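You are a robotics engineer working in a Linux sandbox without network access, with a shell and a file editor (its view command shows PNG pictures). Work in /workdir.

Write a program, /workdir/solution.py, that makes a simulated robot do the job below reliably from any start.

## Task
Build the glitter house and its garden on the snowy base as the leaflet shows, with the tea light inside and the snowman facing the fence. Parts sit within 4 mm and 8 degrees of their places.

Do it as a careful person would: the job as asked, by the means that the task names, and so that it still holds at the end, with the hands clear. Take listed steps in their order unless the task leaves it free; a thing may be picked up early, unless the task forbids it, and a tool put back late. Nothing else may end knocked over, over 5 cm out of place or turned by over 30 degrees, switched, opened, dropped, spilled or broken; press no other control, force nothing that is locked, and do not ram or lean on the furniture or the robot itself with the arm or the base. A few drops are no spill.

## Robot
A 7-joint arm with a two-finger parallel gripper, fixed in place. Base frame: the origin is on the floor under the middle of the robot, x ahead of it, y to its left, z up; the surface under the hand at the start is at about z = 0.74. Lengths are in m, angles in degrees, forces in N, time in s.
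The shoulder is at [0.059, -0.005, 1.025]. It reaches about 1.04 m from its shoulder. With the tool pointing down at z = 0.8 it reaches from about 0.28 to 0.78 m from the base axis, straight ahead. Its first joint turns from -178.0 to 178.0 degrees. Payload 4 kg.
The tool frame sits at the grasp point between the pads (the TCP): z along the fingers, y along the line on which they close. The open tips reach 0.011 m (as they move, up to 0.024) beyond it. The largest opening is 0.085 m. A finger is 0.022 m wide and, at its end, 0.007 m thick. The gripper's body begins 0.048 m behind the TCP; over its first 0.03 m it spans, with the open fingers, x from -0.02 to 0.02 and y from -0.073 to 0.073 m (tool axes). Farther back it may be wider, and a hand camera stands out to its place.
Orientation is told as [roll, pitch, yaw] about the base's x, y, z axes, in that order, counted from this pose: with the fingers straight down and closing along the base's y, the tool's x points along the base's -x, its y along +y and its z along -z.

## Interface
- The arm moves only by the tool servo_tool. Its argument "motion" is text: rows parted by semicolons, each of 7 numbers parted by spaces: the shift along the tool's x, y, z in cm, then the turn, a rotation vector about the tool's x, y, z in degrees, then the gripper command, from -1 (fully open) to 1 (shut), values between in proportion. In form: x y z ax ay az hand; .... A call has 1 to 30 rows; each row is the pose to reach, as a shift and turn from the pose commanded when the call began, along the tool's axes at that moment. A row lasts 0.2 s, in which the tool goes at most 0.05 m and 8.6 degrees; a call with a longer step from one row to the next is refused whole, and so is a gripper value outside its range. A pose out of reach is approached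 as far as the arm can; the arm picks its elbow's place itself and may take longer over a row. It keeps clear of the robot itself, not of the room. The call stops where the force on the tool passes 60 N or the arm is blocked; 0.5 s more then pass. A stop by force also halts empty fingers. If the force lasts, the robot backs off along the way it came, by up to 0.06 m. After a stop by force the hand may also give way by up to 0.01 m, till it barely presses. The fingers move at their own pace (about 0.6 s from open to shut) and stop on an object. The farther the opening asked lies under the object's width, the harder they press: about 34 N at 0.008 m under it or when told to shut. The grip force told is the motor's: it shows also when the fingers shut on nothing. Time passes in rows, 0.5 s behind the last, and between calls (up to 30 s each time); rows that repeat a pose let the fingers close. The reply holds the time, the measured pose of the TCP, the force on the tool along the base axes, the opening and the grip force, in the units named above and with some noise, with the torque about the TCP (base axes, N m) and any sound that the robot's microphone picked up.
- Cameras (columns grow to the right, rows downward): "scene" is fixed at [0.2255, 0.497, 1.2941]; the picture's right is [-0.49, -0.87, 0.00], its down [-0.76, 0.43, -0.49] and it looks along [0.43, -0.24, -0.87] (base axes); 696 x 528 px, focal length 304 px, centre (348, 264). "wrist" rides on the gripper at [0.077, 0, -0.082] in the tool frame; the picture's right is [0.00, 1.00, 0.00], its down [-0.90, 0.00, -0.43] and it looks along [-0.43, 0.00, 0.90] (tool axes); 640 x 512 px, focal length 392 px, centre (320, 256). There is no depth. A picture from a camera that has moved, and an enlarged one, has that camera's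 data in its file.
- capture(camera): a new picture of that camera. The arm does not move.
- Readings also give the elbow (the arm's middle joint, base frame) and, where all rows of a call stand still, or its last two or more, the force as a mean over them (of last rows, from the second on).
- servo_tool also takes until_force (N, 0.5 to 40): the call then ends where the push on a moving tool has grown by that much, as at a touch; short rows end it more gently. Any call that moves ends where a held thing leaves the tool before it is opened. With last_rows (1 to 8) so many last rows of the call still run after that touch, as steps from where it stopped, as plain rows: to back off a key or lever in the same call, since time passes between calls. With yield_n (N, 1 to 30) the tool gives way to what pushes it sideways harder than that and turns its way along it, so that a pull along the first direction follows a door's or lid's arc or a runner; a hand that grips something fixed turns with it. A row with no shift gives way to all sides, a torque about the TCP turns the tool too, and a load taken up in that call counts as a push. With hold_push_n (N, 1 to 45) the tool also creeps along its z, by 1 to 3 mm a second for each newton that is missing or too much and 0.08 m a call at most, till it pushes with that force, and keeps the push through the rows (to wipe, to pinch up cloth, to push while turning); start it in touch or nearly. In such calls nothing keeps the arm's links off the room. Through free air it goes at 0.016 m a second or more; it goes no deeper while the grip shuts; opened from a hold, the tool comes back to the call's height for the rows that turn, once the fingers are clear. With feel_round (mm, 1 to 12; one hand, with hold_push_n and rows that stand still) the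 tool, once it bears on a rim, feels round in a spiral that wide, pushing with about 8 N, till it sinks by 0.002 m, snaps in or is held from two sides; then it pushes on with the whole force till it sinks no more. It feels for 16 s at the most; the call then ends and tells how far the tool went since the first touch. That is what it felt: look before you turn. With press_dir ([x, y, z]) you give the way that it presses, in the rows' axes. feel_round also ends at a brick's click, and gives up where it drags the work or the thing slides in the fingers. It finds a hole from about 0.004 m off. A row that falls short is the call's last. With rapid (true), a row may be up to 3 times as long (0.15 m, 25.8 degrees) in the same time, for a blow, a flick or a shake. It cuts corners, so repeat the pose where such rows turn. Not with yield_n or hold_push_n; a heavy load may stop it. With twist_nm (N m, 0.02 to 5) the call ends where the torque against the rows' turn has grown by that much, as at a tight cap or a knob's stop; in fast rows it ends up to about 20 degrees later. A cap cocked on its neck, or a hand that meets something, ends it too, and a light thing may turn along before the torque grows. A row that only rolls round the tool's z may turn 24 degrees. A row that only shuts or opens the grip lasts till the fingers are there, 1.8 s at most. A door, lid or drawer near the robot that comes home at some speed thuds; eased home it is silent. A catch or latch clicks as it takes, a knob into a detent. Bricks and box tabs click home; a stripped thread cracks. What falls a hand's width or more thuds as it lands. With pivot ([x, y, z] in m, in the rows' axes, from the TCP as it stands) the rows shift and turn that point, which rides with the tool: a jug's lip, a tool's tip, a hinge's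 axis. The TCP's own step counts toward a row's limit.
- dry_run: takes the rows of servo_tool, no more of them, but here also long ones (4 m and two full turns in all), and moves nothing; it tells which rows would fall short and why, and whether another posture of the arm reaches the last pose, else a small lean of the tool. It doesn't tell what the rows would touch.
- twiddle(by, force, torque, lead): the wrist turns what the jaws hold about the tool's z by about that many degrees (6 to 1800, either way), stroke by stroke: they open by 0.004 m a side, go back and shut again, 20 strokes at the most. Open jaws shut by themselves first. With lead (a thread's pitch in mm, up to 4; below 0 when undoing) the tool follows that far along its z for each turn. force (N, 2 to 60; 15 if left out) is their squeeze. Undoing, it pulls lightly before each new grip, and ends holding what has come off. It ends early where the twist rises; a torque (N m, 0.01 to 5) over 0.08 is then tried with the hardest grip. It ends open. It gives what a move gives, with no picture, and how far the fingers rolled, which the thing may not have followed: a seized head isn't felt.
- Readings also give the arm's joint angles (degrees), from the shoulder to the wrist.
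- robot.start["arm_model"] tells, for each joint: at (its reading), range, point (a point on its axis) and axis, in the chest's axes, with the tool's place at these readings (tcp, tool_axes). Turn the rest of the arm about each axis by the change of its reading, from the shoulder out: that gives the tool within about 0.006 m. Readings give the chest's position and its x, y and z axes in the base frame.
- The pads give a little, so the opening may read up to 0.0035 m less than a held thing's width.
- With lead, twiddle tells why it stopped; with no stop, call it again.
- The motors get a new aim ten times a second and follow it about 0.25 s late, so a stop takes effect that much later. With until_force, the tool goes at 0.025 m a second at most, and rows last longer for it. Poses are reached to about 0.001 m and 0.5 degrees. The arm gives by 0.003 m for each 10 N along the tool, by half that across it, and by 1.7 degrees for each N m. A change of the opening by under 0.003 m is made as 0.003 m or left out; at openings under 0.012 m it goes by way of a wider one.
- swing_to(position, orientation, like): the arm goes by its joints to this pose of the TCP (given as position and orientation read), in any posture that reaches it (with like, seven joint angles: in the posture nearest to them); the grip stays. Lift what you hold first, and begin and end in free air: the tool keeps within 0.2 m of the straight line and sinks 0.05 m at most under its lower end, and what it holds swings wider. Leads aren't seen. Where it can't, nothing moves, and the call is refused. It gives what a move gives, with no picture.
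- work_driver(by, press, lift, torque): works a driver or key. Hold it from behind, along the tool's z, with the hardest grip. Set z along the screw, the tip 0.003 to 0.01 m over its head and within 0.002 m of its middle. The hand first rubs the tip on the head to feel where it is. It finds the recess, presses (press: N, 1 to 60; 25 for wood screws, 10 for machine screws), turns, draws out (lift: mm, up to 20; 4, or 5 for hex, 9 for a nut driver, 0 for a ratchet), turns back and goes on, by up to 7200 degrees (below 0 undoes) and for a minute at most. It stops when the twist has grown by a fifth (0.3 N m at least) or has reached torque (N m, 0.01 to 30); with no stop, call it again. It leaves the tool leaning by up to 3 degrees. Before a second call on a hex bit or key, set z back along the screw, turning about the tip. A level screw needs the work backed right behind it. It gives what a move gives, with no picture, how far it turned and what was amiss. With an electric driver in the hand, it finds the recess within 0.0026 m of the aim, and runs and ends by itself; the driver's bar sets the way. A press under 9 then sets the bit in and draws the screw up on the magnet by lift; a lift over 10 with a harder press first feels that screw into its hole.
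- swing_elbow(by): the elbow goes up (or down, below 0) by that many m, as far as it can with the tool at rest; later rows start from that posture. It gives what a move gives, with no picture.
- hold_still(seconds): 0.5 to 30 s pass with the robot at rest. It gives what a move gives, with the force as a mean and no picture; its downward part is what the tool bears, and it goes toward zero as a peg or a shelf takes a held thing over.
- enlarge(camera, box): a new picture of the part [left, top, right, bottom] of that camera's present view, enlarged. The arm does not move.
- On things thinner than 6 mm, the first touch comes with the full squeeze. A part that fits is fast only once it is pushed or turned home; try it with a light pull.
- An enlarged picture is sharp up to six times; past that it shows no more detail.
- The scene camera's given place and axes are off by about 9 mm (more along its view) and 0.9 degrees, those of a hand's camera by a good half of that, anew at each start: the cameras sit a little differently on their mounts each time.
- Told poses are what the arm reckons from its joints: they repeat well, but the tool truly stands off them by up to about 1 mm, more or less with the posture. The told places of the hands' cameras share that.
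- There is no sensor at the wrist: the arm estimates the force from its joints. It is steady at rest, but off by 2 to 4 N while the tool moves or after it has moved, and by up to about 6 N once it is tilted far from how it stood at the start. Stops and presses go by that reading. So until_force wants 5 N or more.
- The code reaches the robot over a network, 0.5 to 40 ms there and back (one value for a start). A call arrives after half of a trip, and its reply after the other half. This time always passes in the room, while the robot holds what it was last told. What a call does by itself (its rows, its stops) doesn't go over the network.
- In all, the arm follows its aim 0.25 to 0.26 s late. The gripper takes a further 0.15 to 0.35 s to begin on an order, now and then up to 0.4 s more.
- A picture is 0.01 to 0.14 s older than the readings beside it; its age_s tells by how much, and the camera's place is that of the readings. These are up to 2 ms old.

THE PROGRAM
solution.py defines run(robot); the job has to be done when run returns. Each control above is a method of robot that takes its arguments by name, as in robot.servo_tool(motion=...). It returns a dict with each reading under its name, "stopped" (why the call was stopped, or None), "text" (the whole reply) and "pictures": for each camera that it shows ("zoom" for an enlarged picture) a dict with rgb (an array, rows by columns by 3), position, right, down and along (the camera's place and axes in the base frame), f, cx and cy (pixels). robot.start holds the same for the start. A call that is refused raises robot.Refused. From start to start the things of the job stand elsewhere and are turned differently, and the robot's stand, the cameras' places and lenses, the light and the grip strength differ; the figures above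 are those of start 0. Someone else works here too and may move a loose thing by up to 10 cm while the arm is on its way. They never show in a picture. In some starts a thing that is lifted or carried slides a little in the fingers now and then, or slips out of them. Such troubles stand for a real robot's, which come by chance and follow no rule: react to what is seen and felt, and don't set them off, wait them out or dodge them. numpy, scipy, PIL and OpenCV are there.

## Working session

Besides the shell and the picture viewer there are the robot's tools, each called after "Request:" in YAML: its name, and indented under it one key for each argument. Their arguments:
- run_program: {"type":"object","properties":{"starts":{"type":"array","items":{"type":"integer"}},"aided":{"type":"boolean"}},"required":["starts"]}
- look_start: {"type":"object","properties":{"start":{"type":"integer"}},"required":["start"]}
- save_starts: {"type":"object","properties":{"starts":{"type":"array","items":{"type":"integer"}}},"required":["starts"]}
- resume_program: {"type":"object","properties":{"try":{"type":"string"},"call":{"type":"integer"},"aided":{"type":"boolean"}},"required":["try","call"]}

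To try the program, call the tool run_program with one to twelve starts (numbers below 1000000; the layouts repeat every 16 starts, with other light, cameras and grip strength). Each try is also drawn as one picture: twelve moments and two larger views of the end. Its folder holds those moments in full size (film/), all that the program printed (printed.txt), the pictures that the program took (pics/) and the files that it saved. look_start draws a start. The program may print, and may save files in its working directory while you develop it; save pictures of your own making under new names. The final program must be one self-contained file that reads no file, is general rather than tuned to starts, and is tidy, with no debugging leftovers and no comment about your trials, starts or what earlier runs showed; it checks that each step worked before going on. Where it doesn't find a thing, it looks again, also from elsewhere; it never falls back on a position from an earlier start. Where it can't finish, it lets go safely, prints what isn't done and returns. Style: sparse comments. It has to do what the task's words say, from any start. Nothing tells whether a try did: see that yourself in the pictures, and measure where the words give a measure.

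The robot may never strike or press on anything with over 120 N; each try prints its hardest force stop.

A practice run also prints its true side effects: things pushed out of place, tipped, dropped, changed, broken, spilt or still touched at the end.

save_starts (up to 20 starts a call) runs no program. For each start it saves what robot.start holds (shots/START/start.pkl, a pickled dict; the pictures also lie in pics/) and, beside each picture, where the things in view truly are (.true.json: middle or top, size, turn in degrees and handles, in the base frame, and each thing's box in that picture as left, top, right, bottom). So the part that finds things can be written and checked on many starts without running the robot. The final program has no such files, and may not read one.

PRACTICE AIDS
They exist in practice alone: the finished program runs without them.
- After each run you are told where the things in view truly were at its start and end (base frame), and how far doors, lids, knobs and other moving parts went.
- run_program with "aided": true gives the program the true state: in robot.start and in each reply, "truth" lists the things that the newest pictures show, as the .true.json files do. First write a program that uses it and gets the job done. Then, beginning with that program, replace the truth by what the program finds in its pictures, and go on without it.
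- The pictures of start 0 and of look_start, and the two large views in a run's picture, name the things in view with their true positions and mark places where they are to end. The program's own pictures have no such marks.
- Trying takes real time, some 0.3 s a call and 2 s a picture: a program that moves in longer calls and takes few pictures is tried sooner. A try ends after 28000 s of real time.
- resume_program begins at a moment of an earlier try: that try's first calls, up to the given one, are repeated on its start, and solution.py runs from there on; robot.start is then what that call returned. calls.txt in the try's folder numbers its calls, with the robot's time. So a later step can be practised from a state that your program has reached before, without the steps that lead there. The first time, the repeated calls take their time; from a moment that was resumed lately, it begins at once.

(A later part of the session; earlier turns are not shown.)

```bash
cd /workdir && ls && wc -l src/*.py && cat src/a_kit.py src/b_arm.py
```

```text
__pycache__
build
dev
pics
runs
shots
solution.py
src
start0
  361 src/a_kit.py
  190 src/b_arm.py
  162 src/c_eyes.py
  206 src/d_match.py
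  206 src/e_bench.py
   96 src/f_plan.py
  394 src/g_job.py
 1615 total
"""Builds the glitter house and its garden on the snowy base, in the leaflet's order.

The hand camera is calibrated on the base. Parts are found by matching small solid models
to its pictures, gripped where the hand has room and reach, measured again in the fingers,
set into their sockets by feel, and checked. What has moved, tipped or dropped is looked
for again and stood up.
"""
from functools import cache

import cv2
import numpy as np
from scipy import ndimage
from scipy.optimize import least_squares
from scipy.spatial import ConvexHull
from scipy.spatial.transform import Rotation

MM = 0.001
X, Y, Z = np.eye(3)
TABLE_GUESS = 0.74
BOARD = 18 * MM  # height of the base and of the rack
DEPTH = 11 * MM  # of sockets and slots


class Setback(Exception):
    """A step did not work out; it may be tried afresh."""


# ---------------------------------------------------------------- poses

def turn(axis, degrees):
    return Rotation.from_rotvec(np.multiply(axis, degrees), degrees=True).as_matrix()


def rotvec(rot):
    return Rotation.from_matrix(rot).as_rotvec(degrees=True)


def pose(place=(0, 0, 0), rot=np.eye(3)):
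    out = np.eye(4)
    out[:3, :3], out[:3, 3] = rot, place
    return out


def spin(degrees, place=(0, 0, 0)):
    return pose(place, turn(Z, degrees))


def shifted(frame, by):
    return pose(frame[:3, 3] + by, frame[:3, :3])


def inverse(frame):
    return pose(-frame[:3, 3] @ frame[:3, :3], frame[:3, :3].T)


def apply(frame, points):
    return points @ frame[:3, :3].T + frame[:3, 3]


def norm(vectors):
    return np.linalg.norm(vectors, axis=-1)


def unit(vectors):
    return vectors / (norm(vectors)[..., None] + 1e-12)


def angle(a, b):
    return np.degrees(np.arccos(np.clip(unit(a) @ unit(b), -1, 1)))


def yaw_of(frame):
    return np.degrees(np.arctan2(frame[1, 0], frame[0, 0]))


def gap(a, b):
    """Distance and angle between two poses."""
    return norm(a[:3, 3] - b[:3, 3]), norm(rotvec(a[:3, :3].T @ b[:3, :3]))


def grid(centre, half, step):
    ticks = np.arange(-half, half + step / 2, step)
    return np.stack(np.meshgrid(centre[0] + ticks, centre[1] + ticks), -1).reshape(-1, 2)


# ---------------------------------------------------------------- the kit, in mm

class Piece:
    """A convex solid of one colour."""

    def __init__(self, colour, corners):
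        self.colour = colour
        self.corners = np.array(corners, float) * MM
        self.hull = ConvexHull(self.corners)
        self.planes = np.unique(self.hull.equations.round(6), axis=0)
        self.centre = self.corners.mean(0)
        self.radius = norm(self.corners - self.centre).max()

    def skin(self, spacing):
        """Evenly spread surface points and their normals."""
        a, b, c = self.corners[self.hull.simplices].transpose(1, 0, 2)
        area = np.cumsum(norm(np.cross(b - a, c - a))) / 2
        k = np.arange(max(int(area[-1] / spacing ** 2), 1)) + 0.5
        face = np.searchsorted(area, k / len(k) * area[-1])
        u, v = np.sqrt(k * 0.754878 % 1)[:, None], (k * 0.56984 % 1)[:, None]
        points = a[face] * (1 - u) + b[face] * u * (1 - v) + c[face] * u * v
        return points, self.hull.equations[face, :3]

    def contains(self, points):
        return (points @ self.planes[:, :3].T + self.planes[:, 3]).max(1) < 0.02 * MM


def box(colour, xs, ys, zs):
    return Piece(colour, [(x, y, z) for x in xs for y in ys for z in zs])


def slab(colour, outline, ys):
    return Piece(colour, [(x, y, z) for x, z in outline for y in ys])


def circle(radius, count=24, at=(0, 0)):
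    a = np.arange(count) * 2 * np.pi / count
    return np.c_[at[0] + radius * np.cos(a), at[1] + radius * np.sin(a)]


def lathe(colour, *rings):
    return Piece(colour, [(x, y, z) for radius, z in rings for x, y in circle(radius)])


def ball(colour, radius, z):
    return lathe(colour, *[(radius * np.cos(a), z + radius * np.sin(a)) for a in np.linspace(-1.4, 1.4, 11)])


def board(colour, half_x, half_y, rounding):
    rim = [(x + np.sign(x) * (half_x - rounding), y + np.sign(y) * (half_y - rounding))
           for x, y in circle(rounding, 24) @ turn(Z, 7.5)[:2, :2]]
    return Piece(colour, [(x, y, z) for x, y in rim for z in (0, BOARD / MM)])


class Grip:
    """The fingers close along `axis` on `centre`, with their tips `beyond` mm past it (the first is best)."""

    def __init__(self, centre, axis, width, beyond, cost=0.0):
        self.centre, self.axis = np.multiply(centre, MM), np.array(axis, float)
        self.width, self.beyond, self.cost = width * MM, np.multiply(beyond, MM), cost


class Shape:
    """A kind of thing. It looks the same in `folds` turns about its z (24 stands for round)."""

    def __init__(self, pieces, folds=1, grips=(), soft=False, panel=False, spacing=2.5):
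        self.pieces, self.folds, self.grips, self.soft, self.panel = pieces, folds, grips, soft, panel
        self.corners = np.vstack([p.corners for p in pieces])
        self.height = self.corners[:, 2].max()
        self.middle = (self.corners.min(0) + self.corners.max(0)) / 2
        self.radius = norm(self.corners - self.middle).max()
        self.spacing = spacing * MM
        points, normals, colours = [], [], []
        for piece in pieces:
            p, n = piece.skin(self.spacing)
            bare = ~np.any([other.contains(p + 0.05 * MM * n) for other in pieces], axis=0)
            points.append(p[bare]), normals.append(n[bare]), colours.extend([piece.colour] * bare.sum())
        self.skin, self.normals, self.colours = np.vstack(points), np.vstack(normals), np.array(colours)
        self.cloud = np.vstack([self.skin] + [p.corners[::1 + len(p.corners) // 50] for p in pieces])

    def twins(self, frame):
        return [frame @ spin(360 * k / self.folds) for k in range(self.folds)]

    @cache
    def rests(self):
        """The turns that bring it from upright to the other ways in which it can lie."""
        centre = np.average([p.centre for p in self.pieces], axis=0, weights=[p.hull.volume for p in self.pieces])
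        downs = [-Z]
        for down in np.unique(ConvexHull(self.corners).equations[:, :3].round(4), axis=0):
            side = unit(np.cross(down, (1, 2, 3)))
            rocked = down + circle(0.15, 12) @ [side, np.cross(down, side)]
            heights = ((self.corners - centre) @ unit(np.vstack([down, rocked])).T).max(0)
            twins = np.array([twin[:3, :3] @ down for twin in self.twins(np.eye(4))])
            steady = heights[0] < (5 * MM if self.panel else heights.min() + 0.1 * MM)
            if steady and (twins @ np.transpose(downs)).max() < 0.85:
                downs.append(down)
        return [turn(unit(np.cross(down, -Z) + 1e-6 * X), angle(down, -Z)) for down in downs[1:]]


def tree(colour, radius, height, grip_z, width):
    radii, zs = np.linspace(radius, 3, 6), np.linspace(14, height, 6)
    tiers = [lathe(colour, (radii[k], zs[k]), (radii[k + 1] - 1.2, zs[k + 1])) for k in range(4)]
    top = lathe(colour, (radii[4], zs[4]), (1.3, height - 1.2), (0.2, height))
    return Shape([lathe('trunk', (9, 0), (9, 14)), *tiers, top], 24,
                 [Grip((0, 0, grip_z), Y, width, [0])], soft=True)


def panel(colour, pieces, folds, grips, width, z):
    """A flat part with a tab. It is held by its faces, or by its edges when it lies flat."""
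    by_edges = Grip((0, 0, z), X, width, np.arange(1, -10, -1), 4)
    return Shape([box(colour, (-15, 15), (-1.5, 1.5), (0, 11))] + pieces, folds, grips + [by_edges], panel=True)


def window(x, z, half_x, half_z):
    return box('yellow', (x - half_x, x + half_x), (-1.7, 1.7), (z - half_z, z + half_z))


def gable(pieces, folds, places):
    face = slab('pink', [(-32, 11), (32, 11), (32, 59), (0, 91), (-32, 59)], (-1.5, 1.5))
    grips = [Grip((s * x, 0, z), Y, 3, [8, 5], x / 20) for x, z in places for s in ((-1, 1) if x else (1,))]
    return panel('pink', [face] + pieces, folds, grips, 64, 40)


def roof():
    pieces = [box('pink', (-8, 8), (-8, 8), (42, 66.5)), box('snow', (-8.3, 8.3), (-8.3, 8.3), (66.5, 68))]
    for s in (-1, 1):
        pieces.append(slab('red', [(0, 42), (0, 45.5), (42 * s, 3.5), (42 * s, 0)], (-39, 39)))
        pieces.append(slab('snow', [(0, 45.5), (0, 46.1), (16 * s, 30.1), (16 * s, 29.5)], (-39, 39)))
    return Shape(pieces, 2, [Grip((0, 0, 59), axis, 16, [10, 6, 2, -2]) for axis in (X, Y)])


def snowman():
    nose = Piece('carrot', [(0, -14.2, 45)] + [(x, -8.3, z) for x, z in circle(1.7, 8, (0, 45))])
    pieces = [box('grey', (-9, 9), (-9, 9), (0, 13)), ball('snow', 12.2, 24.5), ball('snow', 8.8, 43.5),
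              lathe('red', (8, 34.5), (8, 38)), lathe('black', (8.4, 50.5), (8.4, 52)),
              lathe('black', (6, 52), (6, 61)), nose]
    return Shape(pieces, 1, [Grip((0, 0, 24.5), turn(Z, a)[:, 0], 24.4, [9, 5, 2]) for a in range(0, 180, 15)])


def fence():
    pickets = [slab('brown', [(x - 2.7, 11), (x + 2.7, 11), (x + 2.7, 32.5), (x, 36), (x - 2.7, 32.5)], (-1.5, 1.5))
               for x in np.linspace(-21.8, 21.8, 6)]
    rails = [box('brown', (-24, 24), (-1.4, 1.4), zs) for zs in ((11, 16.5), (26, 30))]
    grips = [Grip((x, 0, 28), Y, 3, [11, 8, 5], abs(x) / 20) for x in (0, -8.7, 8.7, -15, 15)]
    return panel('brown', pickets + rails, 2, grips, 49, 22)


def leaflet():
    return Shape([Piece('paper', [(x, y + dy, z) for x in (-210, 210) for y, z in ((0, 0), (189, 265))
                                  for dy in (0, 4)])], spacing=9)


SHAPES = {
    'tea light': Shape([lathe('shade', (18.5, 0), (18.5, 22.4)), lathe('cream', (18.4, 22.4), (18, 23)),
                        lathe('orange', (2, 23), (4, 29), (0.5, 40))], 24,
                       [Grip((0, 0, 19), Y, 37, [6.5, 4, 1, -2]), Grip((0, 0, 12), Y, 37, [6, 3], 2)]),
    'window gable': gable([window(0, 39, 11.3, 11)], 2, [(0, 74), (12, 70), (21, 60)]),
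    'door gable': gable([slab('dark green', circle(8.3, 16, (0, 64)), (-3, 3)),
                         slab('dark green', [(-9.5, 11), (9.5, 11), *circle(9.5, 16, (0, 34.5))], (-2, 2))], 1,
                        [(0, 82), (12, 76), (22, 58)]),
    'low wall': panel('pink', [box('pink', (-27.5, 27.5), (-1.5, 1.5), (11, 55)),
                               window(-13, 33.5, 6.8, 8.3), window(13, 33.5, 6.8, 8.3)], 2,
                      [Grip((x, 0, 44), Y, 3, [10, 5, 0], abs(x) / 20) for x in (0, -10, 10)], 55, 33),
    'roof': roof(),
    'green tree': tree('green', 19, 91, 41, 24.6),
    'gold tree': tree('gold', 16, 74, 35, 21.0),
    'blue tree': tree('blue', 14, 61, 30, 18.8),
    'present': Shape([box('red', (-10, 10), (-10, 10), (0, 28)), box('yellow', (-2, 2), (-10.1, 10.1), (0.2, 28.1)),
                      box('yellow', (-10.1, 10.1), (-2, 2), (0.2, 28.1))], 4,
                     [Grip((0, 0, 20), axis, 20, [7, 4, 1, -2]) for axis in (X, Y)], spacing=2),
    'snowman': snowman(),
    'lamp post': Shape([lathe('wood', (9, 0), (9, 14.5)), lathe('black', (5, 14.5), (3, 20)),
                        lathe('black', (3, 20), (3, 51)), lathe('yellow', (7, 51), (7, 64)),
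                        lathe('black', (7.9, 64), (1.5, 70))], 24,
                       [Grip((0, 0, 60), Y, 15.6, [10, 5, 1, -2])], spacing=2),
    'fence': fence(),
}
RACK = Shape([board('wood', 37.5, 135, 4)], 2, spacing=5)
RACK_SLOTS = [pose((0, y * MM, BOARD - DEPTH)) for y in range(-115, 116, 46)]
RACKED = ['fence', 'fence', 'low wall', 'low wall', 'door gable', 'window gable']
LEAFLET = leaflet()

# The leaflet's steps: part, socket (x, y, turn) on the base, and the side from which to come in.
STEPS = [
    ('tea light', (-25, 28, 0), (0, 0)),
    ('window gable', (-25, 58, 0), (0, 0)),
    ('low wall', (-55.5, 28, 90), (0, -4)),
    ('low wall', (5.5, 28, 90), (0, -4)),
    ('door gable', (-25, -2, 0), (0, -4)),
    ('roof', (-25, 28, 0), (0, 0)),
    ('blue tree', (-92, 46, 0), (0, 0)),
    ('gold tree', (88, 8, 0), (0, 0)),
    ('green tree', (56, 48, 0), (0, 0)),
    ('present', (86, -50, 0), (0, 0)),
    ('snowman', (40, -18, 0), (0, 0)),
    ('lamp post', (-88, -16, 0), (0, 0)),
    ('fence', (-72, -58, 0), (0, 0)),
    ('fence', (22, -58, 0), (0, 0)),
]
ROOF_SEAT = BOARD + 38 * MM


def seat_of(name, socket):
    x, y, yaw = socket
    return spin(yaw, (x * MM, y * MM, ROOF_SEAT if name == 'roof' else BOARD - DEPTH))


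def base_marks():
    """Outlines of the sockets' mouths and of the path."""
    def oblong(half_x, half_y):
        return np.array([(-half_x, -half_y), (half_x, -half_y), (half_x, half_y), (-half_x, half_y)])

    marks = [('path', oblong(9, 33) + (-25, -42))]
    for name, (x, y, yaw), _ in STEPS:
        if SHAPES[name].panel:
            outline = oblong(16.9, 3.15) @ turn(Z, yaw)[:2, :2]
        elif SHAPES[name].folds == 24:
            outline = circle(21 if name == 'tea light' else 11.1, 12) @ turn(Z, 15)[:2, :2]
        elif name != 'roof':
            outline = oblong(11.75, 11.75) if name == 'present' else oblong(10.75, 10.75)
        else:
            continue
        marks.append(('hole', outline + (x, y)))
    return marks


def base_edges():
    """Points on the borders of the snow, and the way out of the snow at each."""
    rim = np.array([(-112, -76), (-112, 76), (112, 76), (112, -76)])
    points, normals = [], []
    for outline, spare in [(rim, 9)] + [(outline, 1) for _, outline in base_marks()]:
        for a, b in zip(outline, np.roll(outline, -1, 0)):
            along, length = unit(b - a), norm(b - a) - 2 * spare
            count = max(int(length / 3), 1)
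            for k in range(count):
                points.append([*(a + along * (spare + length * (k + 0.5) / count)) * MM, BOARD])
                normals.append([-along[1], along[0], 0])
    return np.array(points), np.array(normals)


BASE = Shape([board('snow', 112, 76, 8)] + [Piece(colour, [(x, y, z) for x, y in outline for z in (17, 18.1)])
                                           for colour, outline in base_marks()], spacing=4)
BASE_EDGES = base_edges()


class Thing:
    """A thing on the table; one that has a holder moves with it."""

    def __init__(self, name, shape, local, holder=None):
        self.name, self.shape, self.local, self.holder = name, shape, local, holder

    @property
    def pose(self):
        return self.local if self.holder is None else self.holder.pose @ self.local

    @property
    def middle(self):
        return apply(self.pose, self.shape.middle)

    def put(self, frame, holder=None):
        self.holder, self.local = holder, frame if holder is None else inverse(holder.pose) @ frame

    @property
    def tilt(self):
        return angle(self.pose[:3, 2], Z)

    @property
    def cloud(self):
        return apply(self.pose, self.shape.cloud)

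    def off(self, goal):
        """Distance and angle from a goal, or from the nearest pose that looks the same."""
        distance = norm(self.middle - apply(goal, self.shape.middle))
        if self.shape.folds == 24:
            return distance, angle(self.pose[:3, 2], goal[:3, 2])
        return distance, min(gap(self.pose, twin)[1] for twin in self.shape.twins(goal))


# ---------------------------------------------------------------- the arm and its hand

FINGERS_DOWN = np.diag([-1.0, 1.0, -1.0])
WIDEST = 85 * MM
CAMERA_AT = np.array([0.077, 0, -0.082])
CAMERA_ALONG = unit(np.array([-0.43, 0, 0.90]))


def tip_reach(opening):
    """How far the finger tips stand out beyond the TCP."""
    return (np.sqrt(57.15 ** 2 - (opening / MM / 2 - 5.2) ** 2) - 32.8) * MM


def hand_boxes(opening):
    """The +y half of the hand as boxes (centres, half sizes) in the tool frame; the pad is first."""
    y, tip = opening / MM / 2, tip_reach(opening) / MM
    boxes = [((0, y + 3.5, tip - 19), (11, 3.5, 19)), ((0, y + 10, tip - 25), (11, 4, 19)),
             ((0, y + 17, tip - 52), (15, 17, 7)), ((0, 0, -78), (15, 44, 28)), ((0, 0, -200), (38, 38, 96)),
             ((-43, 0, -107), (14, 19, 22)), ((82, 0, -104), (19, 15, 19)), ((40, 0, -160), (41, 46, 24))]
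    knuckle = np.array([57 + y / 6, -68 - y * 0.58])
    for start, end, half_x in (((y + 26, tip - 54), knuckle, 14), ((y + 7, tip - 45), (12.7, -81), 19.5)):
        boxes += [((0, *at), (half_x, 7.5, 7.5)) for at in np.linspace(start, end, 5)[1:]]
    return np.array(boxes, float).transpose(1, 0, 2) * MM


def hand_shape(opening, margin=1.2):
    """The part of the hand that its camera can see."""
    pieces = [box('black', *[(c - h - margin, c + h + margin) for c, h in zip(centre * (1, side, 1), half)])
              for centre, half in zip(*hand_boxes(opening) / MM) if centre[2] > -76 for side in (-1, 1)]
    return Shape(pieces, spacing=1000)


@cache
def hand_cloud(millimetres):
    """Points on the hand's surface at this opening."""
    points = []
    for centre, half in zip(*hand_boxes(millimetres * MM)):
        counts = (2 * half / (3 * MM if centre[2] > -0.03 else 6 * MM)).astype(int) + 2
        cube = np.stack(np.meshgrid(*[np.linspace(-1, 1, n) for n in counts]), -1).reshape(-1, 3)
        points.append(centre + half * cube[abs(cube).max(1) == 1])
    points = np.vstack(points)
    return np.vstack([points[points[:, 1] >= 0] * (1, side, 1) for side in (-1, 1)])


class Hold:
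    """One way to hold a shape; `tool` is the tool's pose in the shape's frame."""

    def __init__(self, grip, side, tilt, beyond):
        y, z = grip.axis * side, turn(grip.axis, tilt) @ -Z
        self.tool = pose(grip.centre - z * (tip_reach(grip.width) - beyond), np.c_[np.cross(y, z), y, z])
        self.grip, self.opening = grip, grip.width + 11 * MM
        self.cost = grip.cost + min((grip.beyond[0] - beyond) / (5 * MM), 2)

    def fits(self, shape):
        """Whether the pads alone touch the shape."""
        points = apply(inverse(self.tool), shape.cloud)
        points[:, 1] = abs(points[:, 1])
        centres, halves = hand_boxes(self.grip.width)
        gaps = (abs(points[:, None] - centres) - halves).max(2).min(0)
        return gaps[0] > (-2.5 if shape.soft else -0.6) * MM and gaps[1:].min() > 2 * MM


@cache
def holds(shape):
    ways = [Hold(grip, side, tilt, beyond) for grip in shape.grips for side in (1, -1)
            for tilt in range(-70, 71, 10) for beyond in grip.beyond]
    return [hold for hold in ways if hold.fits(shape)]


def tool_pose(place, yaw, pitch=0.0):
    return pose(place, turn(Z, yaw) @ turn(Y, pitch) @ FINGERS_DOWN)


def view_pose(target, yaw, pitch, distance):
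    """The tool pose from which the hand camera looks at `target`."""
    rot = tool_pose(target, yaw, pitch)[:3, :3]
    return pose(target - rot @ (CAMERA_AT + CAMERA_ALONG * distance), rot)


def lean_and_yaw(tool):
    """Splits a tool orientation into a turn about the vertical, followed by a lean."""
    lean = unit(np.cross(-Z, tool[:3, 2])) * angle(-Z, tool[:3, 2])
    return lean, yaw_of(turn(lean, -1) @ tool[:3, :3] @ FINGERS_DOWN)


class Arm:
    def __init__(self, robot):
        self.robot = robot
        model = robot.start['arm_model']
        joints = np.array(model['point'])
        self.shoulder = robot.start['chest position'] + np.r_[joints[0, :2], joints[1, 2]]
        self.span = norm(joints[3] - joints[1]) + norm(joints[5] - joints[3])
        self.hand_length = norm(model['tcp'] - joints[5])
        self.asked = WIDEST
        self.note(robot.start)

    def note(self, reply):
        self.reply = reply
        rot = Rotation.from_euler('xyz', reply['orientation'], degrees=True).as_matrix()
        self.pose = pose(reply['position'], rot @ FINGERS_DOWN)
        self.opening, self.squeeze = reply['opening'], reply['finger_force']
        return reply

    def bearing(self, place):
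        return np.degrees(np.arctan2(place[1] - self.shoulder[1], place[0] - self.shoulder[0]))

    def wrist(self, tool):
        return tool[:3, 3] - self.hand_length * tool[:3, 2]

    def slack(self, tool):
        """How much farther the arm could stretch."""
        return self.span - norm(self.wrist(tool) - self.shoulder)

    def winding(self, tool, near=-180.0):
        """The hand's turn against the arm's plane; the last joint allows about -360 to 0."""
        return near + (lean_and_yaw(tool)[1] - self.bearing(self.wrist(tool)) - near + 180) % 360 - 180

    def within_reach(self, tool, slack=0.012):
        """The same pose, leaned outward as far as the reach demands."""
        axis = turn(Z, self.bearing(tool[:3, 3])) @ -Y
        for degrees in range(0, 60, 2):
            leaned = pose(tool[:3, 3], turn(axis, degrees) @ tool[:3, :3])
            if self.slack(leaned) >= slack:
                break
        return leaned

    def line(self, start, goal, step, unwind=False):
        """Poses from start to goal; with `unwind`, round the way that the last joint allows."""
        (lean0, yaw0), (lean1, yaw1) = lean_and_yaw(start), lean_and_yaw(goal)
        by = (yaw1 - yaw0 + 180) % 360 - 180
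        if unwind:
            now = self.winding(start, self.reply['joint angles'][6] - 180)
            swing = (self.bearing(self.wrist(goal)) - self.bearing(self.wrist(start)) + 180) % 360 - 180
            ways = [by + k for k in (-360, 0, 360) if -368 < now + by + k - swing < 8]
            by = min(ways, key=abs)
        shift = goal[:3, 3] - start[:3, 3]
        count = int(max(norm(shift) / step, (abs(by) + norm(lean1 - lean0)) / 7.5)) + 1
        return [pose(start[:3, 3] + shift * s,
                     turn(lean0 + (lean1 - lean0) * s, 1) @ turn(Z, yaw0 + by * s) @ FINGERS_DOWN)
                for s in np.arange(1, count + 1) / count]

    def rows(self, poses):
        hand = np.clip(1 - 2 * self.asked / WIDEST, -1, 1)
        steps = [inverse(self.pose) @ p for p in poses]
        return '; '.join(' '.join(f'{v:.4f}' for v in (*s[:3, 3] * 100, *rotvec(s[:3, :3]), hand)) for s in steps)

    def follow(self, poses, **options):
        """Goes through the poses; returns why it was stopped, or None."""
        while poses:
            path = self.dense([self.pose] + poses)
            batch, poses = path[:20], path[20:]
            rest = [] if poses or options else [batch[-1]]
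            stopped = self.note(self.robot.servo_tool(motion=self.rows(batch + rest), **options))['stopped']
            if stopped:
                return stopped
        return None

    @staticmethod
    def dense(poses):
        out = []
        for a, b in zip(poses, poses[1:]):
            distance, degrees = gap(a, b)
            count = int(max(distance / 0.048, degrees / 8.4)) + 1
            by = rotvec(a[:3, :3].T @ b[:3, :3])
            out += [pose(a[:3, 3] + (b[:3, 3] - a[:3, 3]) * s, a[:3, :3] @ turn(by, s))
                    for s in np.arange(1, count + 1) / count]
        return out

    def move(self, goal, step=0.02, **options):
        return self.follow(self.line(self.pose, goal, step), **options)

    def settle(self, goal):
        """Takes out what a long move has left over."""
        for _ in range(3):
            distance, degrees = gap(self.pose, goal)
            if distance < 0.2 * MM and degrees < 0.2 or self.move(goal, 0.01):
                break

    def fingers(self, opening):
        self.asked = min(opening, WIDEST)
        self.note(self.robot.servo_tool(motion=self.rows([self.pose] * 4)))

    def swing(self, goal):
        """Goes to a pose in free air by the joints, into the elbow-up posture."""
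        orientation = Rotation.from_matrix(goal[:3, :3] @ FINGERS_DOWN).as_euler('xyz', degrees=True)
        like = [self.bearing(goal[:3, 3]), 30, 0, 80, 0, 70, self.winding(goal) + 180]
        self.note(self.robot.swing_to(position=goal[:3, 3].tolist(), orientation=orientation.tolist(),
                                      like=[float(v) for v in like]))
```

```bash
cd /workdir && cat src/c_eyes.py src/d_match.py
```

```text
# ---------------------------------------------------------------- pictures

def cast(eye, rays, things):
    """What each ray meets first: its distance, the thing's index (-1 for none) and its colour."""
    depth, owner = np.full(len(rays), np.inf), np.full(len(rays), -1)
    colour = np.full(len(rays), 'table', 'U12')
    for k, thing in enumerate(things):
        frame = thing.pose
        start, along = apply(inverse(frame), eye), rays @ frame[:3, :3]
        near = np.flatnonzero(norm(np.cross(along, thing.shape.middle - start)) < thing.shape.radius)
        for piece in thing.shape.pieces if len(near) else ():
            some = near[norm(np.cross(along[near], piece.centre - start)) < piece.radius]
            rate = along[some] @ piece.planes[:, :3].T + 1e-12
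            reach = -(piece.planes[:, :3] @ start + piece.planes[:, 3]) / rate
            enter = np.where(rate < 0, reach, 0).max(1)
            hit = (enter < np.where(rate > 0, reach, np.inf).min(1)) & (enter < depth[some])
            depth[some[hit]], owner[some[hit]], colour[some[hit]] = enter[hit], k, piece.colour
    return depth, owner, colour


class Camera:
    """What is learnt about a camera: how it sits on its mount, and its colour balance."""

    def __init__(self):
        self.mount, self.gain = np.eye(4), np.ones(3, np.float32)


class View:
    def __init__(self, picture, camera, tool=None, opening=None):
        self.camera, self.hand = camera, [] if tool is None else [Thing('hand', hand_shape(opening), tool)]
        self.rgb = np.asarray(picture['rgb'], np.float32)
        self.f, self.centre = picture['f'], np.array([picture['cx'], picture['cy']]) - 0.5
        axes = np.c_[picture['right'], picture['down'], picture['along']]
        self.told = pose(picture['position'], Rotation.from_matrix(axes).as_matrix())
        self.refresh()

    def refresh(self):
        self.frame = self.told @ self.camera.mount
        self.eye = self.frame[:3, 3]
        self.free = np.ones(self.rgb.shape[:2], np.float32)
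        self.free = self.without(self.hand)
        self.maps = {}

    def without(self, things, margin=0):
        """The mask of the pixels that neither the hand nor these things cover."""
        free = self.free.copy()
        for thing in things:
            for piece in thing.shape.pieces:
                corners = apply(thing.pose, piece.corners)
                corners = corners[(corners - self.eye) @ self.frame[:3, 2] > 0.01]
                if len(corners) > 2:
                    cv2.fillConvexPoly(free, cv2.convexHull(self.project(corners).round().astype(np.int32)), 0)
        return cv2.erode(free, np.ones((2 * margin + 1,) * 2))

    def project(self, points):
        local = (points - self.eye) @ self.frame[:3, :3]
        return self.centre + self.f * local[..., :2] / np.maximum(local[..., 2:], 1e-3)

    def rays(self, pixels):
        return unit(np.c_[(pixels - self.centre) / self.f, np.ones(len(pixels))]) @ self.frame[:3, :3].T

    def on_level(self, pixels, z):
        rays = self.rays(pixels)
        return self.eye + rays * (z - self.eye[2]) / np.minimum(rays[:, 2:], -1e-6)

    def whiteness(self):
        rgb = self.rgb * self.camera.gain
        return np.minimum(rgb[..., 2], 1.05 * rgb[..., 0])


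def sample(image, pixels):
    """The image at the given pixels; 0 outside it."""
    flat = pixels.reshape(-1, 2).astype(np.float32)
    rows = np.resize(flat, (len(flat) // 2048 + 1, 2048, 2)) if len(flat) > 2048 else np.r_[flat, flat[:0]][None]
    values = cv2.remap(image, rows, None, cv2.INTER_LINEAR) if len(flat) else image[:1, :0]
    return values.reshape(-1, *image.shape[2:])[:len(flat)].reshape(pixels.shape[:-1] + image.shape[2:])


# ---------------------------------------------------------------- the base

def spot_base(view, level, around, half):
    """Likely poses of the base in a picture, best first, each with its likeness."""
    cell, size = 2.5 * MM, 61
    places = grid(around, half, cell)
    side = round(len(places) ** 0.5)
    pixels = view.project(np.c_[places, np.full(len(places), level + BOARD)])
    plan, seen = (sample(image, pixels).reshape(side, side) for image in (view.whiteness(), view.free))
    plan = np.log(np.where(seen > 0.99, plan, np.median(plan[seen > 0.99])) + 20)
    flat = np.c_[grid((0, 0), size * cell, cell), np.zeros((2 * size + 1) ** 2)]
    best, yaws = np.zeros(plan.shape), np.zeros(plan.shape)
    snow = np.zeros((2 * size + 1,) * 2, np.float32)
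    snow.flat[:] = (abs(flat[:, 0]) < 0.112) & (abs(flat[:, 1]) < 0.076)
    inside = cv2.dilate(snow, np.ones((11, 11)))
    for _, outline in base_marks():
        cv2.fillConvexPoly(snow, (16 * (outline * MM / cell + size)).astype(np.int32), 0.2, cv2.LINE_8, 4)
    snow = cv2.GaussianBlur(snow, None, 1)
    plan = cv2.copyMakeBorder(plan, size, size, size, size, cv2.BORDER_CONSTANT, value=float(np.median(plan)))
    for yaw in range(0, 360, 5):
        warp = cv2.getRotationMatrix2D((size, size), -yaw, 1)
        pattern, mask = (cv2.warpAffine(image, warp, snow.shape) for image in (snow, inside))
        pattern = (pattern - np.average(pattern, weights=mask)) * mask
        mean, square = (cv2.matchTemplate(image, mask / mask.sum(), cv2.TM_CCORR) for image in (plan, plan ** 2))
        match = cv2.matchTemplate(plan, pattern, cv2.TM_CCORR)
        match /= np.sqrt((square - mean ** 2 + 0.01) * (pattern ** 2).sum() * mask.sum())
        best, yaws = np.maximum(best, match), np.where(match > best, yaw, yaws)
    peaks = np.flatnonzero(best == ndimage.maximum_filter(best, 41))
    return [(spin(yaws.flat[k], (*places[k], level)), best.flat[k]) for k in peaks[np.argsort(-best.flat[peaks])[:3]]]


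def snow_borders(view, frame, reach, others):
    """Where the snow ends, near each of the base's edge points; also which of them are in sight."""
    points, normals = apply(frame, BASE_EDGES[0]), BASE_EDGES[1] @ frame[:3, :3].T
    out, aside = np.linspace(-reach, reach, 41), np.linspace(-1.3 * MM, 1.3 * MM, 5)
    pixels = view.project(points[:, None, None] + out[:, None, None] * normals[:, None, None]
                          + aside[:, None] * np.cross(normals, Z)[:, None, None])
    in_sight = sample(view.without(others, 2), pixels).min((1, 2)) > 0.99
    profile = sample(view.whiteness(), pixels).mean(2)
    level = np.percentile(profile[:, :16], 60, axis=1) + 1e-3
    white = np.clip((profile / level[:, None] - 0.62) / 0.36, 0, 1)
    last = np.cumsum(white - 0.5, 1).argmax(1)
    found = in_sight & (last > 2) & (last < 38)
    if found.any():
        found &= level > 0.5 * np.median(level[found])
    before, after = (white[np.arange(len(last)), np.minimum(last + k, 40)] for k in (0, 1))
    offset = out[last] + np.clip((before - 0.5) / np.maximum(before - after, 1e-3), 0, 1) * reach / 20
    return view.project(points + offset[:, None] * normals), found, in_sight


def fit_base(views, frame, reaches, others=(), calibrate=False, stiff=0.02):
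    """Fits the base's pose, and the hand camera's mount if asked; returns it with the share of edges that agree."""
    camera, start = views[0].camera, frame
    rim = (abs(BASE_EDGES[0][:, :2]) > (0.11, 0.0755)).any(1)
    scales = np.array([MM, MM, 0.3] + [MM, MM, MM, MM, 0.2, 0.2, 0.2] * calibrate)

    def unpack(x):
        x = x * scales
        moved = start @ spin(x[2], (x[0], x[1], x[3] if calibrate else 0))
        return moved, pose(x[4:7], turn(x[7:], 1)) if calibrate else camera.mount

    def misses(x):
        moved, mount = unpack(x)
        out = []
        for view, (pixels, found, _) in zip(views, borders):
            view.frame = view.told @ mount
            view.eye = view.frame[:3, 3]
            places = apply(inverse(moved), view.on_level(pixels[found], moved[2, 3] + BOARD))
            out.append(((places - BASE_EDGES[0][found]) * BASE_EDGES[1][found]).sum(1) / MM)
        return np.concatenate(out + [stiff * x])

    x = np.zeros(len(scales))
    if calibrate:
        x[4:] = np.r_[camera.mount[:3, 3], rotvec(camera.mount[:3, :3])] / scales[4:]
    for reach in reaches:
        borders = [snow_borders(view, frame, reach * MM, others) for view in views]
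        for _, found, _ in borders:
            found &= rim | (reach <= 5)
        x = least_squares(misses, x, loss='cauchy', f_scale=reach / 10, diff_step=None).x
        agree = (abs(misses(x)[:-len(x)]) < 0.6).sum()
        frame, camera.mount = unpack(x)
    return frame, agree / max(sum(in_sight.sum() for _, _, in_sight in borders), 25)


# ---------------------------------------------------------------- matching models to pictures

TABLE_RGB = np.array([80, 110, 85], np.float32)
# Log of red over green, of blue over green and of brightness, with the table at TABLE_RGB; then the spreads.
TINTS = {name: np.float32(values).reshape(2, 3) for name, values in {
    'table': (-.30, -.24, 4.45, .025, .025, .35), 'snow': (-.125, -.105, 4.9, .03, .03, .35),
    'hole': (-.19, -.02, 4.2, .03, .03, .4), 'path': (.06, -.29, 4.65, .03, .03, .3),
    'paper': (-.095, -.16, 4.8, .02, .02, .35), 'cream': (-.07, -.22, 5.0, .03, .03, .25),
    'shade': (-.16, -.28, 4.3, .05, .04, .35), 'grey': (-.15, -.17, 4.3, .035, .04, .3),
    'black': (-.12, -.07, 3.2, .06, .07, .35), 'pink': (.18, -.15, 4.38, .07, .06, .35),
    'red': (.85, -.05, 3.9, .18, .08, .45), 'orange': (.24, -.88, 4.35, .08, .15, .3),
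    'carrot': (.42, -.55, 4.15, .15, .18, .35),
    'yellow': (.08, -.82, 4.3, .07, .2, .3), 'gold': (.01, -.58, 4.35, .04, .08, .25),
    'wood': (.07, -.42, 4.3, .05, .045, .4), 'brown': (.35, -.57, 3.45, .08, .09, .4),
    'trunk': (.02, -.48, 3.45, .09, .07, .35), 'green': (-.63, -.49, 3.95, .08, .06, .3),
    'dark green': (-.58, -.44, 3.45, .1, .07, .3), 'blue': (-.41, .15, 4.3, .07, .06, .3)}.items()}


def tint(rgb):
    return np.log(rgb + 6) @ np.float32([[1, 0, 1 / 3], [-1, -1, 1 / 3], [0, 1, 1 / 3]])


def likeness(tints, mean, spread):
    return 1 / (1 + (np.square((tints - mean) / spread).sum(-1) / 9) ** 2)


def colour_map(view, colour):
    if not view.maps:
        view.maps['tints'] = tint(cv2.GaussianBlur(view.rgb, None, 0.7) * view.camera.gain)
    if colour not in view.maps:
        view.maps[colour] = likeness(view.maps['tints'], *TINTS[colour])
    return view.maps[colour]


def balance(views):
    """Sets the camera's gains by the green of the table."""
    rgb = np.vstack([cv2.blur(view.rgb, (5, 5))[::4, ::4].reshape(-1, 3) for view in views])
    green = (rgb[:, 1] > 1.1 * rgb[:, 0]) & (rgb[:, 1] > 1.03 * rgb[:, 2]) & (rgb[:, 1] > 40)
    if green.any():
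        views[0].camera.gain = TABLE_RGB / np.median(rgb[green], axis=0)


def outline(view, thing, others):
    """Visible border points of a thing's pieces: places on it, outward normals in the picture, colours."""
    points, normals, colours = [np.zeros((0, 3))], [np.zeros((0, 2))], []
    for piece in thing.shape.pieces:
        corners = apply(thing.pose, piece.corners)
        if ((corners - view.eye) @ view.frame[:3, 2]).min() < 0.02:
            continue
        pixels = view.project(corners)
        ring = cv2.convexHull(pixels.astype(np.float32), returnPoints=False)[:, 0]
        sides = pixels[np.roll(ring, -1)] - pixels[ring]
        ends = np.cumsum(norm(sides))
        at = np.arange(1, ends[-1], max(2.5, ends[-1] / 300))
        k = np.searchsorted(ends, at)
        back = ((ends[k] - at) / norm(sides[k]))[:, None]
        points.append(piece.corners[ring[k]] * back + piece.corners[np.roll(ring, -1)[k]] * (1 - back))
        normals.append(unit(sides[k, ::-1] * (1, -1)))
        colours += [piece.colour] * len(at)
    points, normals, colours = np.vstack(points), np.vstack(normals), np.array(colours, 'U12')
    places = apply(thing.pose, points)
    pixels = view.project(places)
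    keep = (abs(pixels - view.centre) < view.centre - 5).all(1)
    points, normals, colours, places, pixels = (a[keep] for a in (points, normals, colours, places, pixels))
    scene = [thing] + [other for other in others if other is not thing] + view.hand
    _, owner, inside = cast(view.eye, view.rays(pixels - 1.5 * normals), scene)
    depth, _, outside = cast(view.eye, view.rays(pixels + 1.5 * normals), scene)
    clear = cast(view.eye, view.rays(pixels), scene)[0] > norm(places - view.eye) - 1.5 * MM
    keep = clear & (owner == 0) & (inside == colours) & (outside != colours) & (depth > norm(places - view.eye) - 4 * MM)
    return points[keep], normals[keep], colours[keep]


def find_borders(view, pixels, normals, colours, reach):
    """How far along each normal the given colour really ends, and how sure that is."""
    steps = np.arange(-reach - 4, reach + 5)
    aside = np.array([-1, 0, 1])[:, None] * normals[:, None, None, ::-1] * (1, -1)
    line = sample(view.rgb, pixels[:, None, None] + steps[:, None, None] * normals[:, None, None] + aside)
    line = line.mean(2) * view.camera.gain
    pairs = (line[:, 1:] + line[:, :-1]) / 2
    inner, outer = pairs[:, 1:-6], pairs[:, 6:-1]
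    mean, spread = np.array([TINTS[colour] for colour in colours]).transpose(1, 0, 2)[:, :, None]
    contrast = norm((tint(inner) - tint(outer)) / (0.12, 0.12, 0.45))
    sure = likeness(tint(inner), mean, 1.3 * spread) * contrast ** 2 / (1 + contrast ** 2)
    sure *= 1 - 0.7 * likeness(tint(outer), mean, spread)
    best = (sure * (1 + 0.05 * contrast) * (1 - 0.4 * (steps[4:-4] / reach) ** 2)).argmax(1)
    rows = np.arange(len(best))
    way = inner[rows, best] - outer[rows, best]
    weighed = way - 0.7 * way.mean(1, keepdims=True)
    near = line[rows[:, None], best[:, None] + np.arange(2, 7)] - outer[rows, best, None]
    share = np.clip((near * weighed[:, None]).sum(2) / ((way * weighed).sum(1, keepdims=True) + 1e-6), 0, 1)
    return steps[best + 4] + share.sum(1) - 2.5, sure[rows, best]


def fit(thing, views, others, play, reaches, about=None):
    """Moves the thing onto its borders in the pictures; returns the share of them that agree.

    `play` is how far it may be off along and about the axes of `about`, in mm and degrees.
    """
    start, about = thing.pose, pose(thing.middle) if about is None else about
    play, x = np.r_[play, 0.5], np.zeros(7)

    def placed(x):
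        return about @ pose(x[:3] * play[:3] * MM, turn(x[3:6] * play[3:6], 1)) @ inverse(about) @ start

    for reach in reaches:
        slopes, misses, weights, scales = [], [], [], []
        for view in views:
            points, normals, colours = outline(view, thing, others)
            if len(points) < 8:
                continue
            pixel = np.median(norm(apply(thing.pose, points) - view.eye)) / view.f / MM
            pixels = view.project(apply(thing.pose, points))
            offsets, sure = find_borders(view, pixels, normals, colours, int(max(reach / pixel, 3)))
            moved = [view.project(apply(placed(x + 0.01 * e), points)) for e in np.eye(7)[:6]]
            slopes.append(np.c_[(100 * (moved - pixels) * normals).sum(2).T, np.full(len(sure), play[6])])
            misses.append(offsets - x[6] * play[6])
            weights.append(sure * 25 / (len(sure) + 50) / (0.4 ** 2 + (0.25 / pixel) ** 2))
            scales.append(np.c_[np.full(len(sure), max(reach / pixel / 3, 0.8)), sure, np.full(len(sure), pixel)])
        if not slopes:
            return 0.0
        slopes, misses, weights, (scale, sure, pixel) = np.vstack(slopes), np.hstack(misses), np.hstack(weights), np.vstack(scales).T
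        change = np.zeros(7)
        for widen in (3, 2, 1, 1, 1):
            w = weights / (1 + ((misses - slopes @ change) / (widen * scale)) ** 2)
            change = np.linalg.solve(slopes.T * w @ slopes + np.eye(7), slopes.T * w @ misses - x)
        x += change
        thing.put(placed(x), thing.holder)
    return np.sum((sure > 0.25) & (abs(misses - slopes @ change) < 0.9 + 0.4 / pixel)) / (len(sure) + 6)


def agreement(thing, views, others):
    """The share of the thing's visible surface that has the colours it should."""
    scene, shape, total, count = [other for other in others if other is not thing], thing.shape, 0, 0
    places, normals = apply(thing.pose, shape.skin), shape.normals @ thing.pose[:3, :3].T
    for view in views:
        pixels, rays = view.project(places), unit(places - view.eye)
        facing = -(rays * normals).sum(1) * (abs(pixels - view.centre) < view.centre).all(1)
        front = np.flatnonzero(facing > 0.1)
        depth = cast(view.eye, rays[front], [thing] + scene + view.hand)[0]
        front = front[depth > norm(places[front] - view.eye) - 0.5 * MM]
        for colour in set(shape.colours[front]):
            some = front[shape.colours[front] == colour]
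            total += facing[some] @ sample(colour_map(view, colour), pixels[some, None] + circle(1, 4)).max(1)
        count += facing[front].sum()
    return total / (count + 3)


def scatter(shape, colour, count):
    """Indices of surface points of one colour, each as far as can be from those before it."""
    indices = np.flatnonzero(shape.colours == colour)
    points = np.c_[shape.skin, shape.normals * shape.radius / 4][indices]
    chosen, distance = [], np.full(len(points), np.inf)
    for _ in range(int(count * (len(points) / len(shape.skin)) ** 0.5) + 1):
        chosen.append(distance.argmax())
        distance = np.minimum(distance, norm(points - points[chosen[-1]]))
    return indices[chosen]


def hunt(shape, views, masks, places, attitudes, count, demand=0.05):
    """The likeliest poses of a shape, with its middle over one of `places` and in one of `attitudes`."""
    colours = np.unique(shape.colours)
    chosen = [scatter(shape, colour, 70) for colour in colours]
    maps = []
    for view, mask in zip(views, masks):
        wide = (int(1.8 * shape.radius * view.f / max(view.eye[2] - places[0, 2], 0.1)) | 1,) * 2
        images = [colour_map(view, colour) * mask for colour in colours]
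        standing_out = [image - mask * 0.8 * cv2.blur(image, wide) / (cv2.blur(mask, wide) + 0.01) for image in images]
        bare = (demand + 0.3 * colour_map(view, 'table')) * mask
        maps.append([cv2.blur(np.dstack([image - bare, mask]), (3, 3)) for image in standing_out])

    def scores(attitude, places, thin=1):
        total = np.zeros((len(places), 2))
        for view, images in zip(views, maps):
            middles = places + apply(attitude, shape.middle)
            near = np.flatnonzero((abs(view.project(middles) - view.centre) < view.centre + 3e3 * shape.radius).all(1))
            rays = unit(middles[near] - view.eye) @ attitude[:3, :3]
            for some, image in zip(chosen, images):
                some = some[:len(some) // thin + 1]
                facing = np.maximum(-rays @ shape.normals[some].T, 0)
                pixels = view.project(places[near, None] + apply(attitude, shape.skin[some]))
                total[near] += thin * np.einsum('pk,pkc->pc', facing, sample(image, pixels))
        return total[:, 0] / (total[:, 1] + 12 + (shape.radius / 0.03) ** 3)

    rough = np.max([scores(attitude, places, 3) for attitude in attitudes[::3]], axis=0)
    places = places[np.argsort(-rough)[:1200 if shape.radius > 0.1 else 500]]
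    table = np.array([scores(attitude, places) for attitude in attitudes])
    found = []
    while len(found) < count and table.max() > 0:
        k, at = np.unravel_index(table.argmax(), table.shape)
        found.append(shifted(attitudes[k], places[at]))
        alike = np.array([gap(attitudes[k], attitude)[1] < 40 for attitude in attitudes])
        close = norm(places - places[at]) < min(shape.radius / 2, 0.03)
        table[np.ix_(alike, close)] = 0
        table[:, close] *= 0.8
    return found


def attitudes(shape, fallen=False):
    """The ways in which a shape can rest on a level top, with its middle over the origin."""
    rests, yaws = [np.eye(3)], np.arange(0, 360 / shape.folds, 15 if shape.radius < 0.1 else 4)
    if fallen:
        rests, yaws = shape.rests(), np.arange(0, 360, 15)
    rots = [turn(Z, yaw) @ rest for rest in rests for yaw in yaws]
    return [pose((*-(rot @ shape.middle)[:2], -(shape.corners @ rot[2]).min()), rot) for rot in rots]
```

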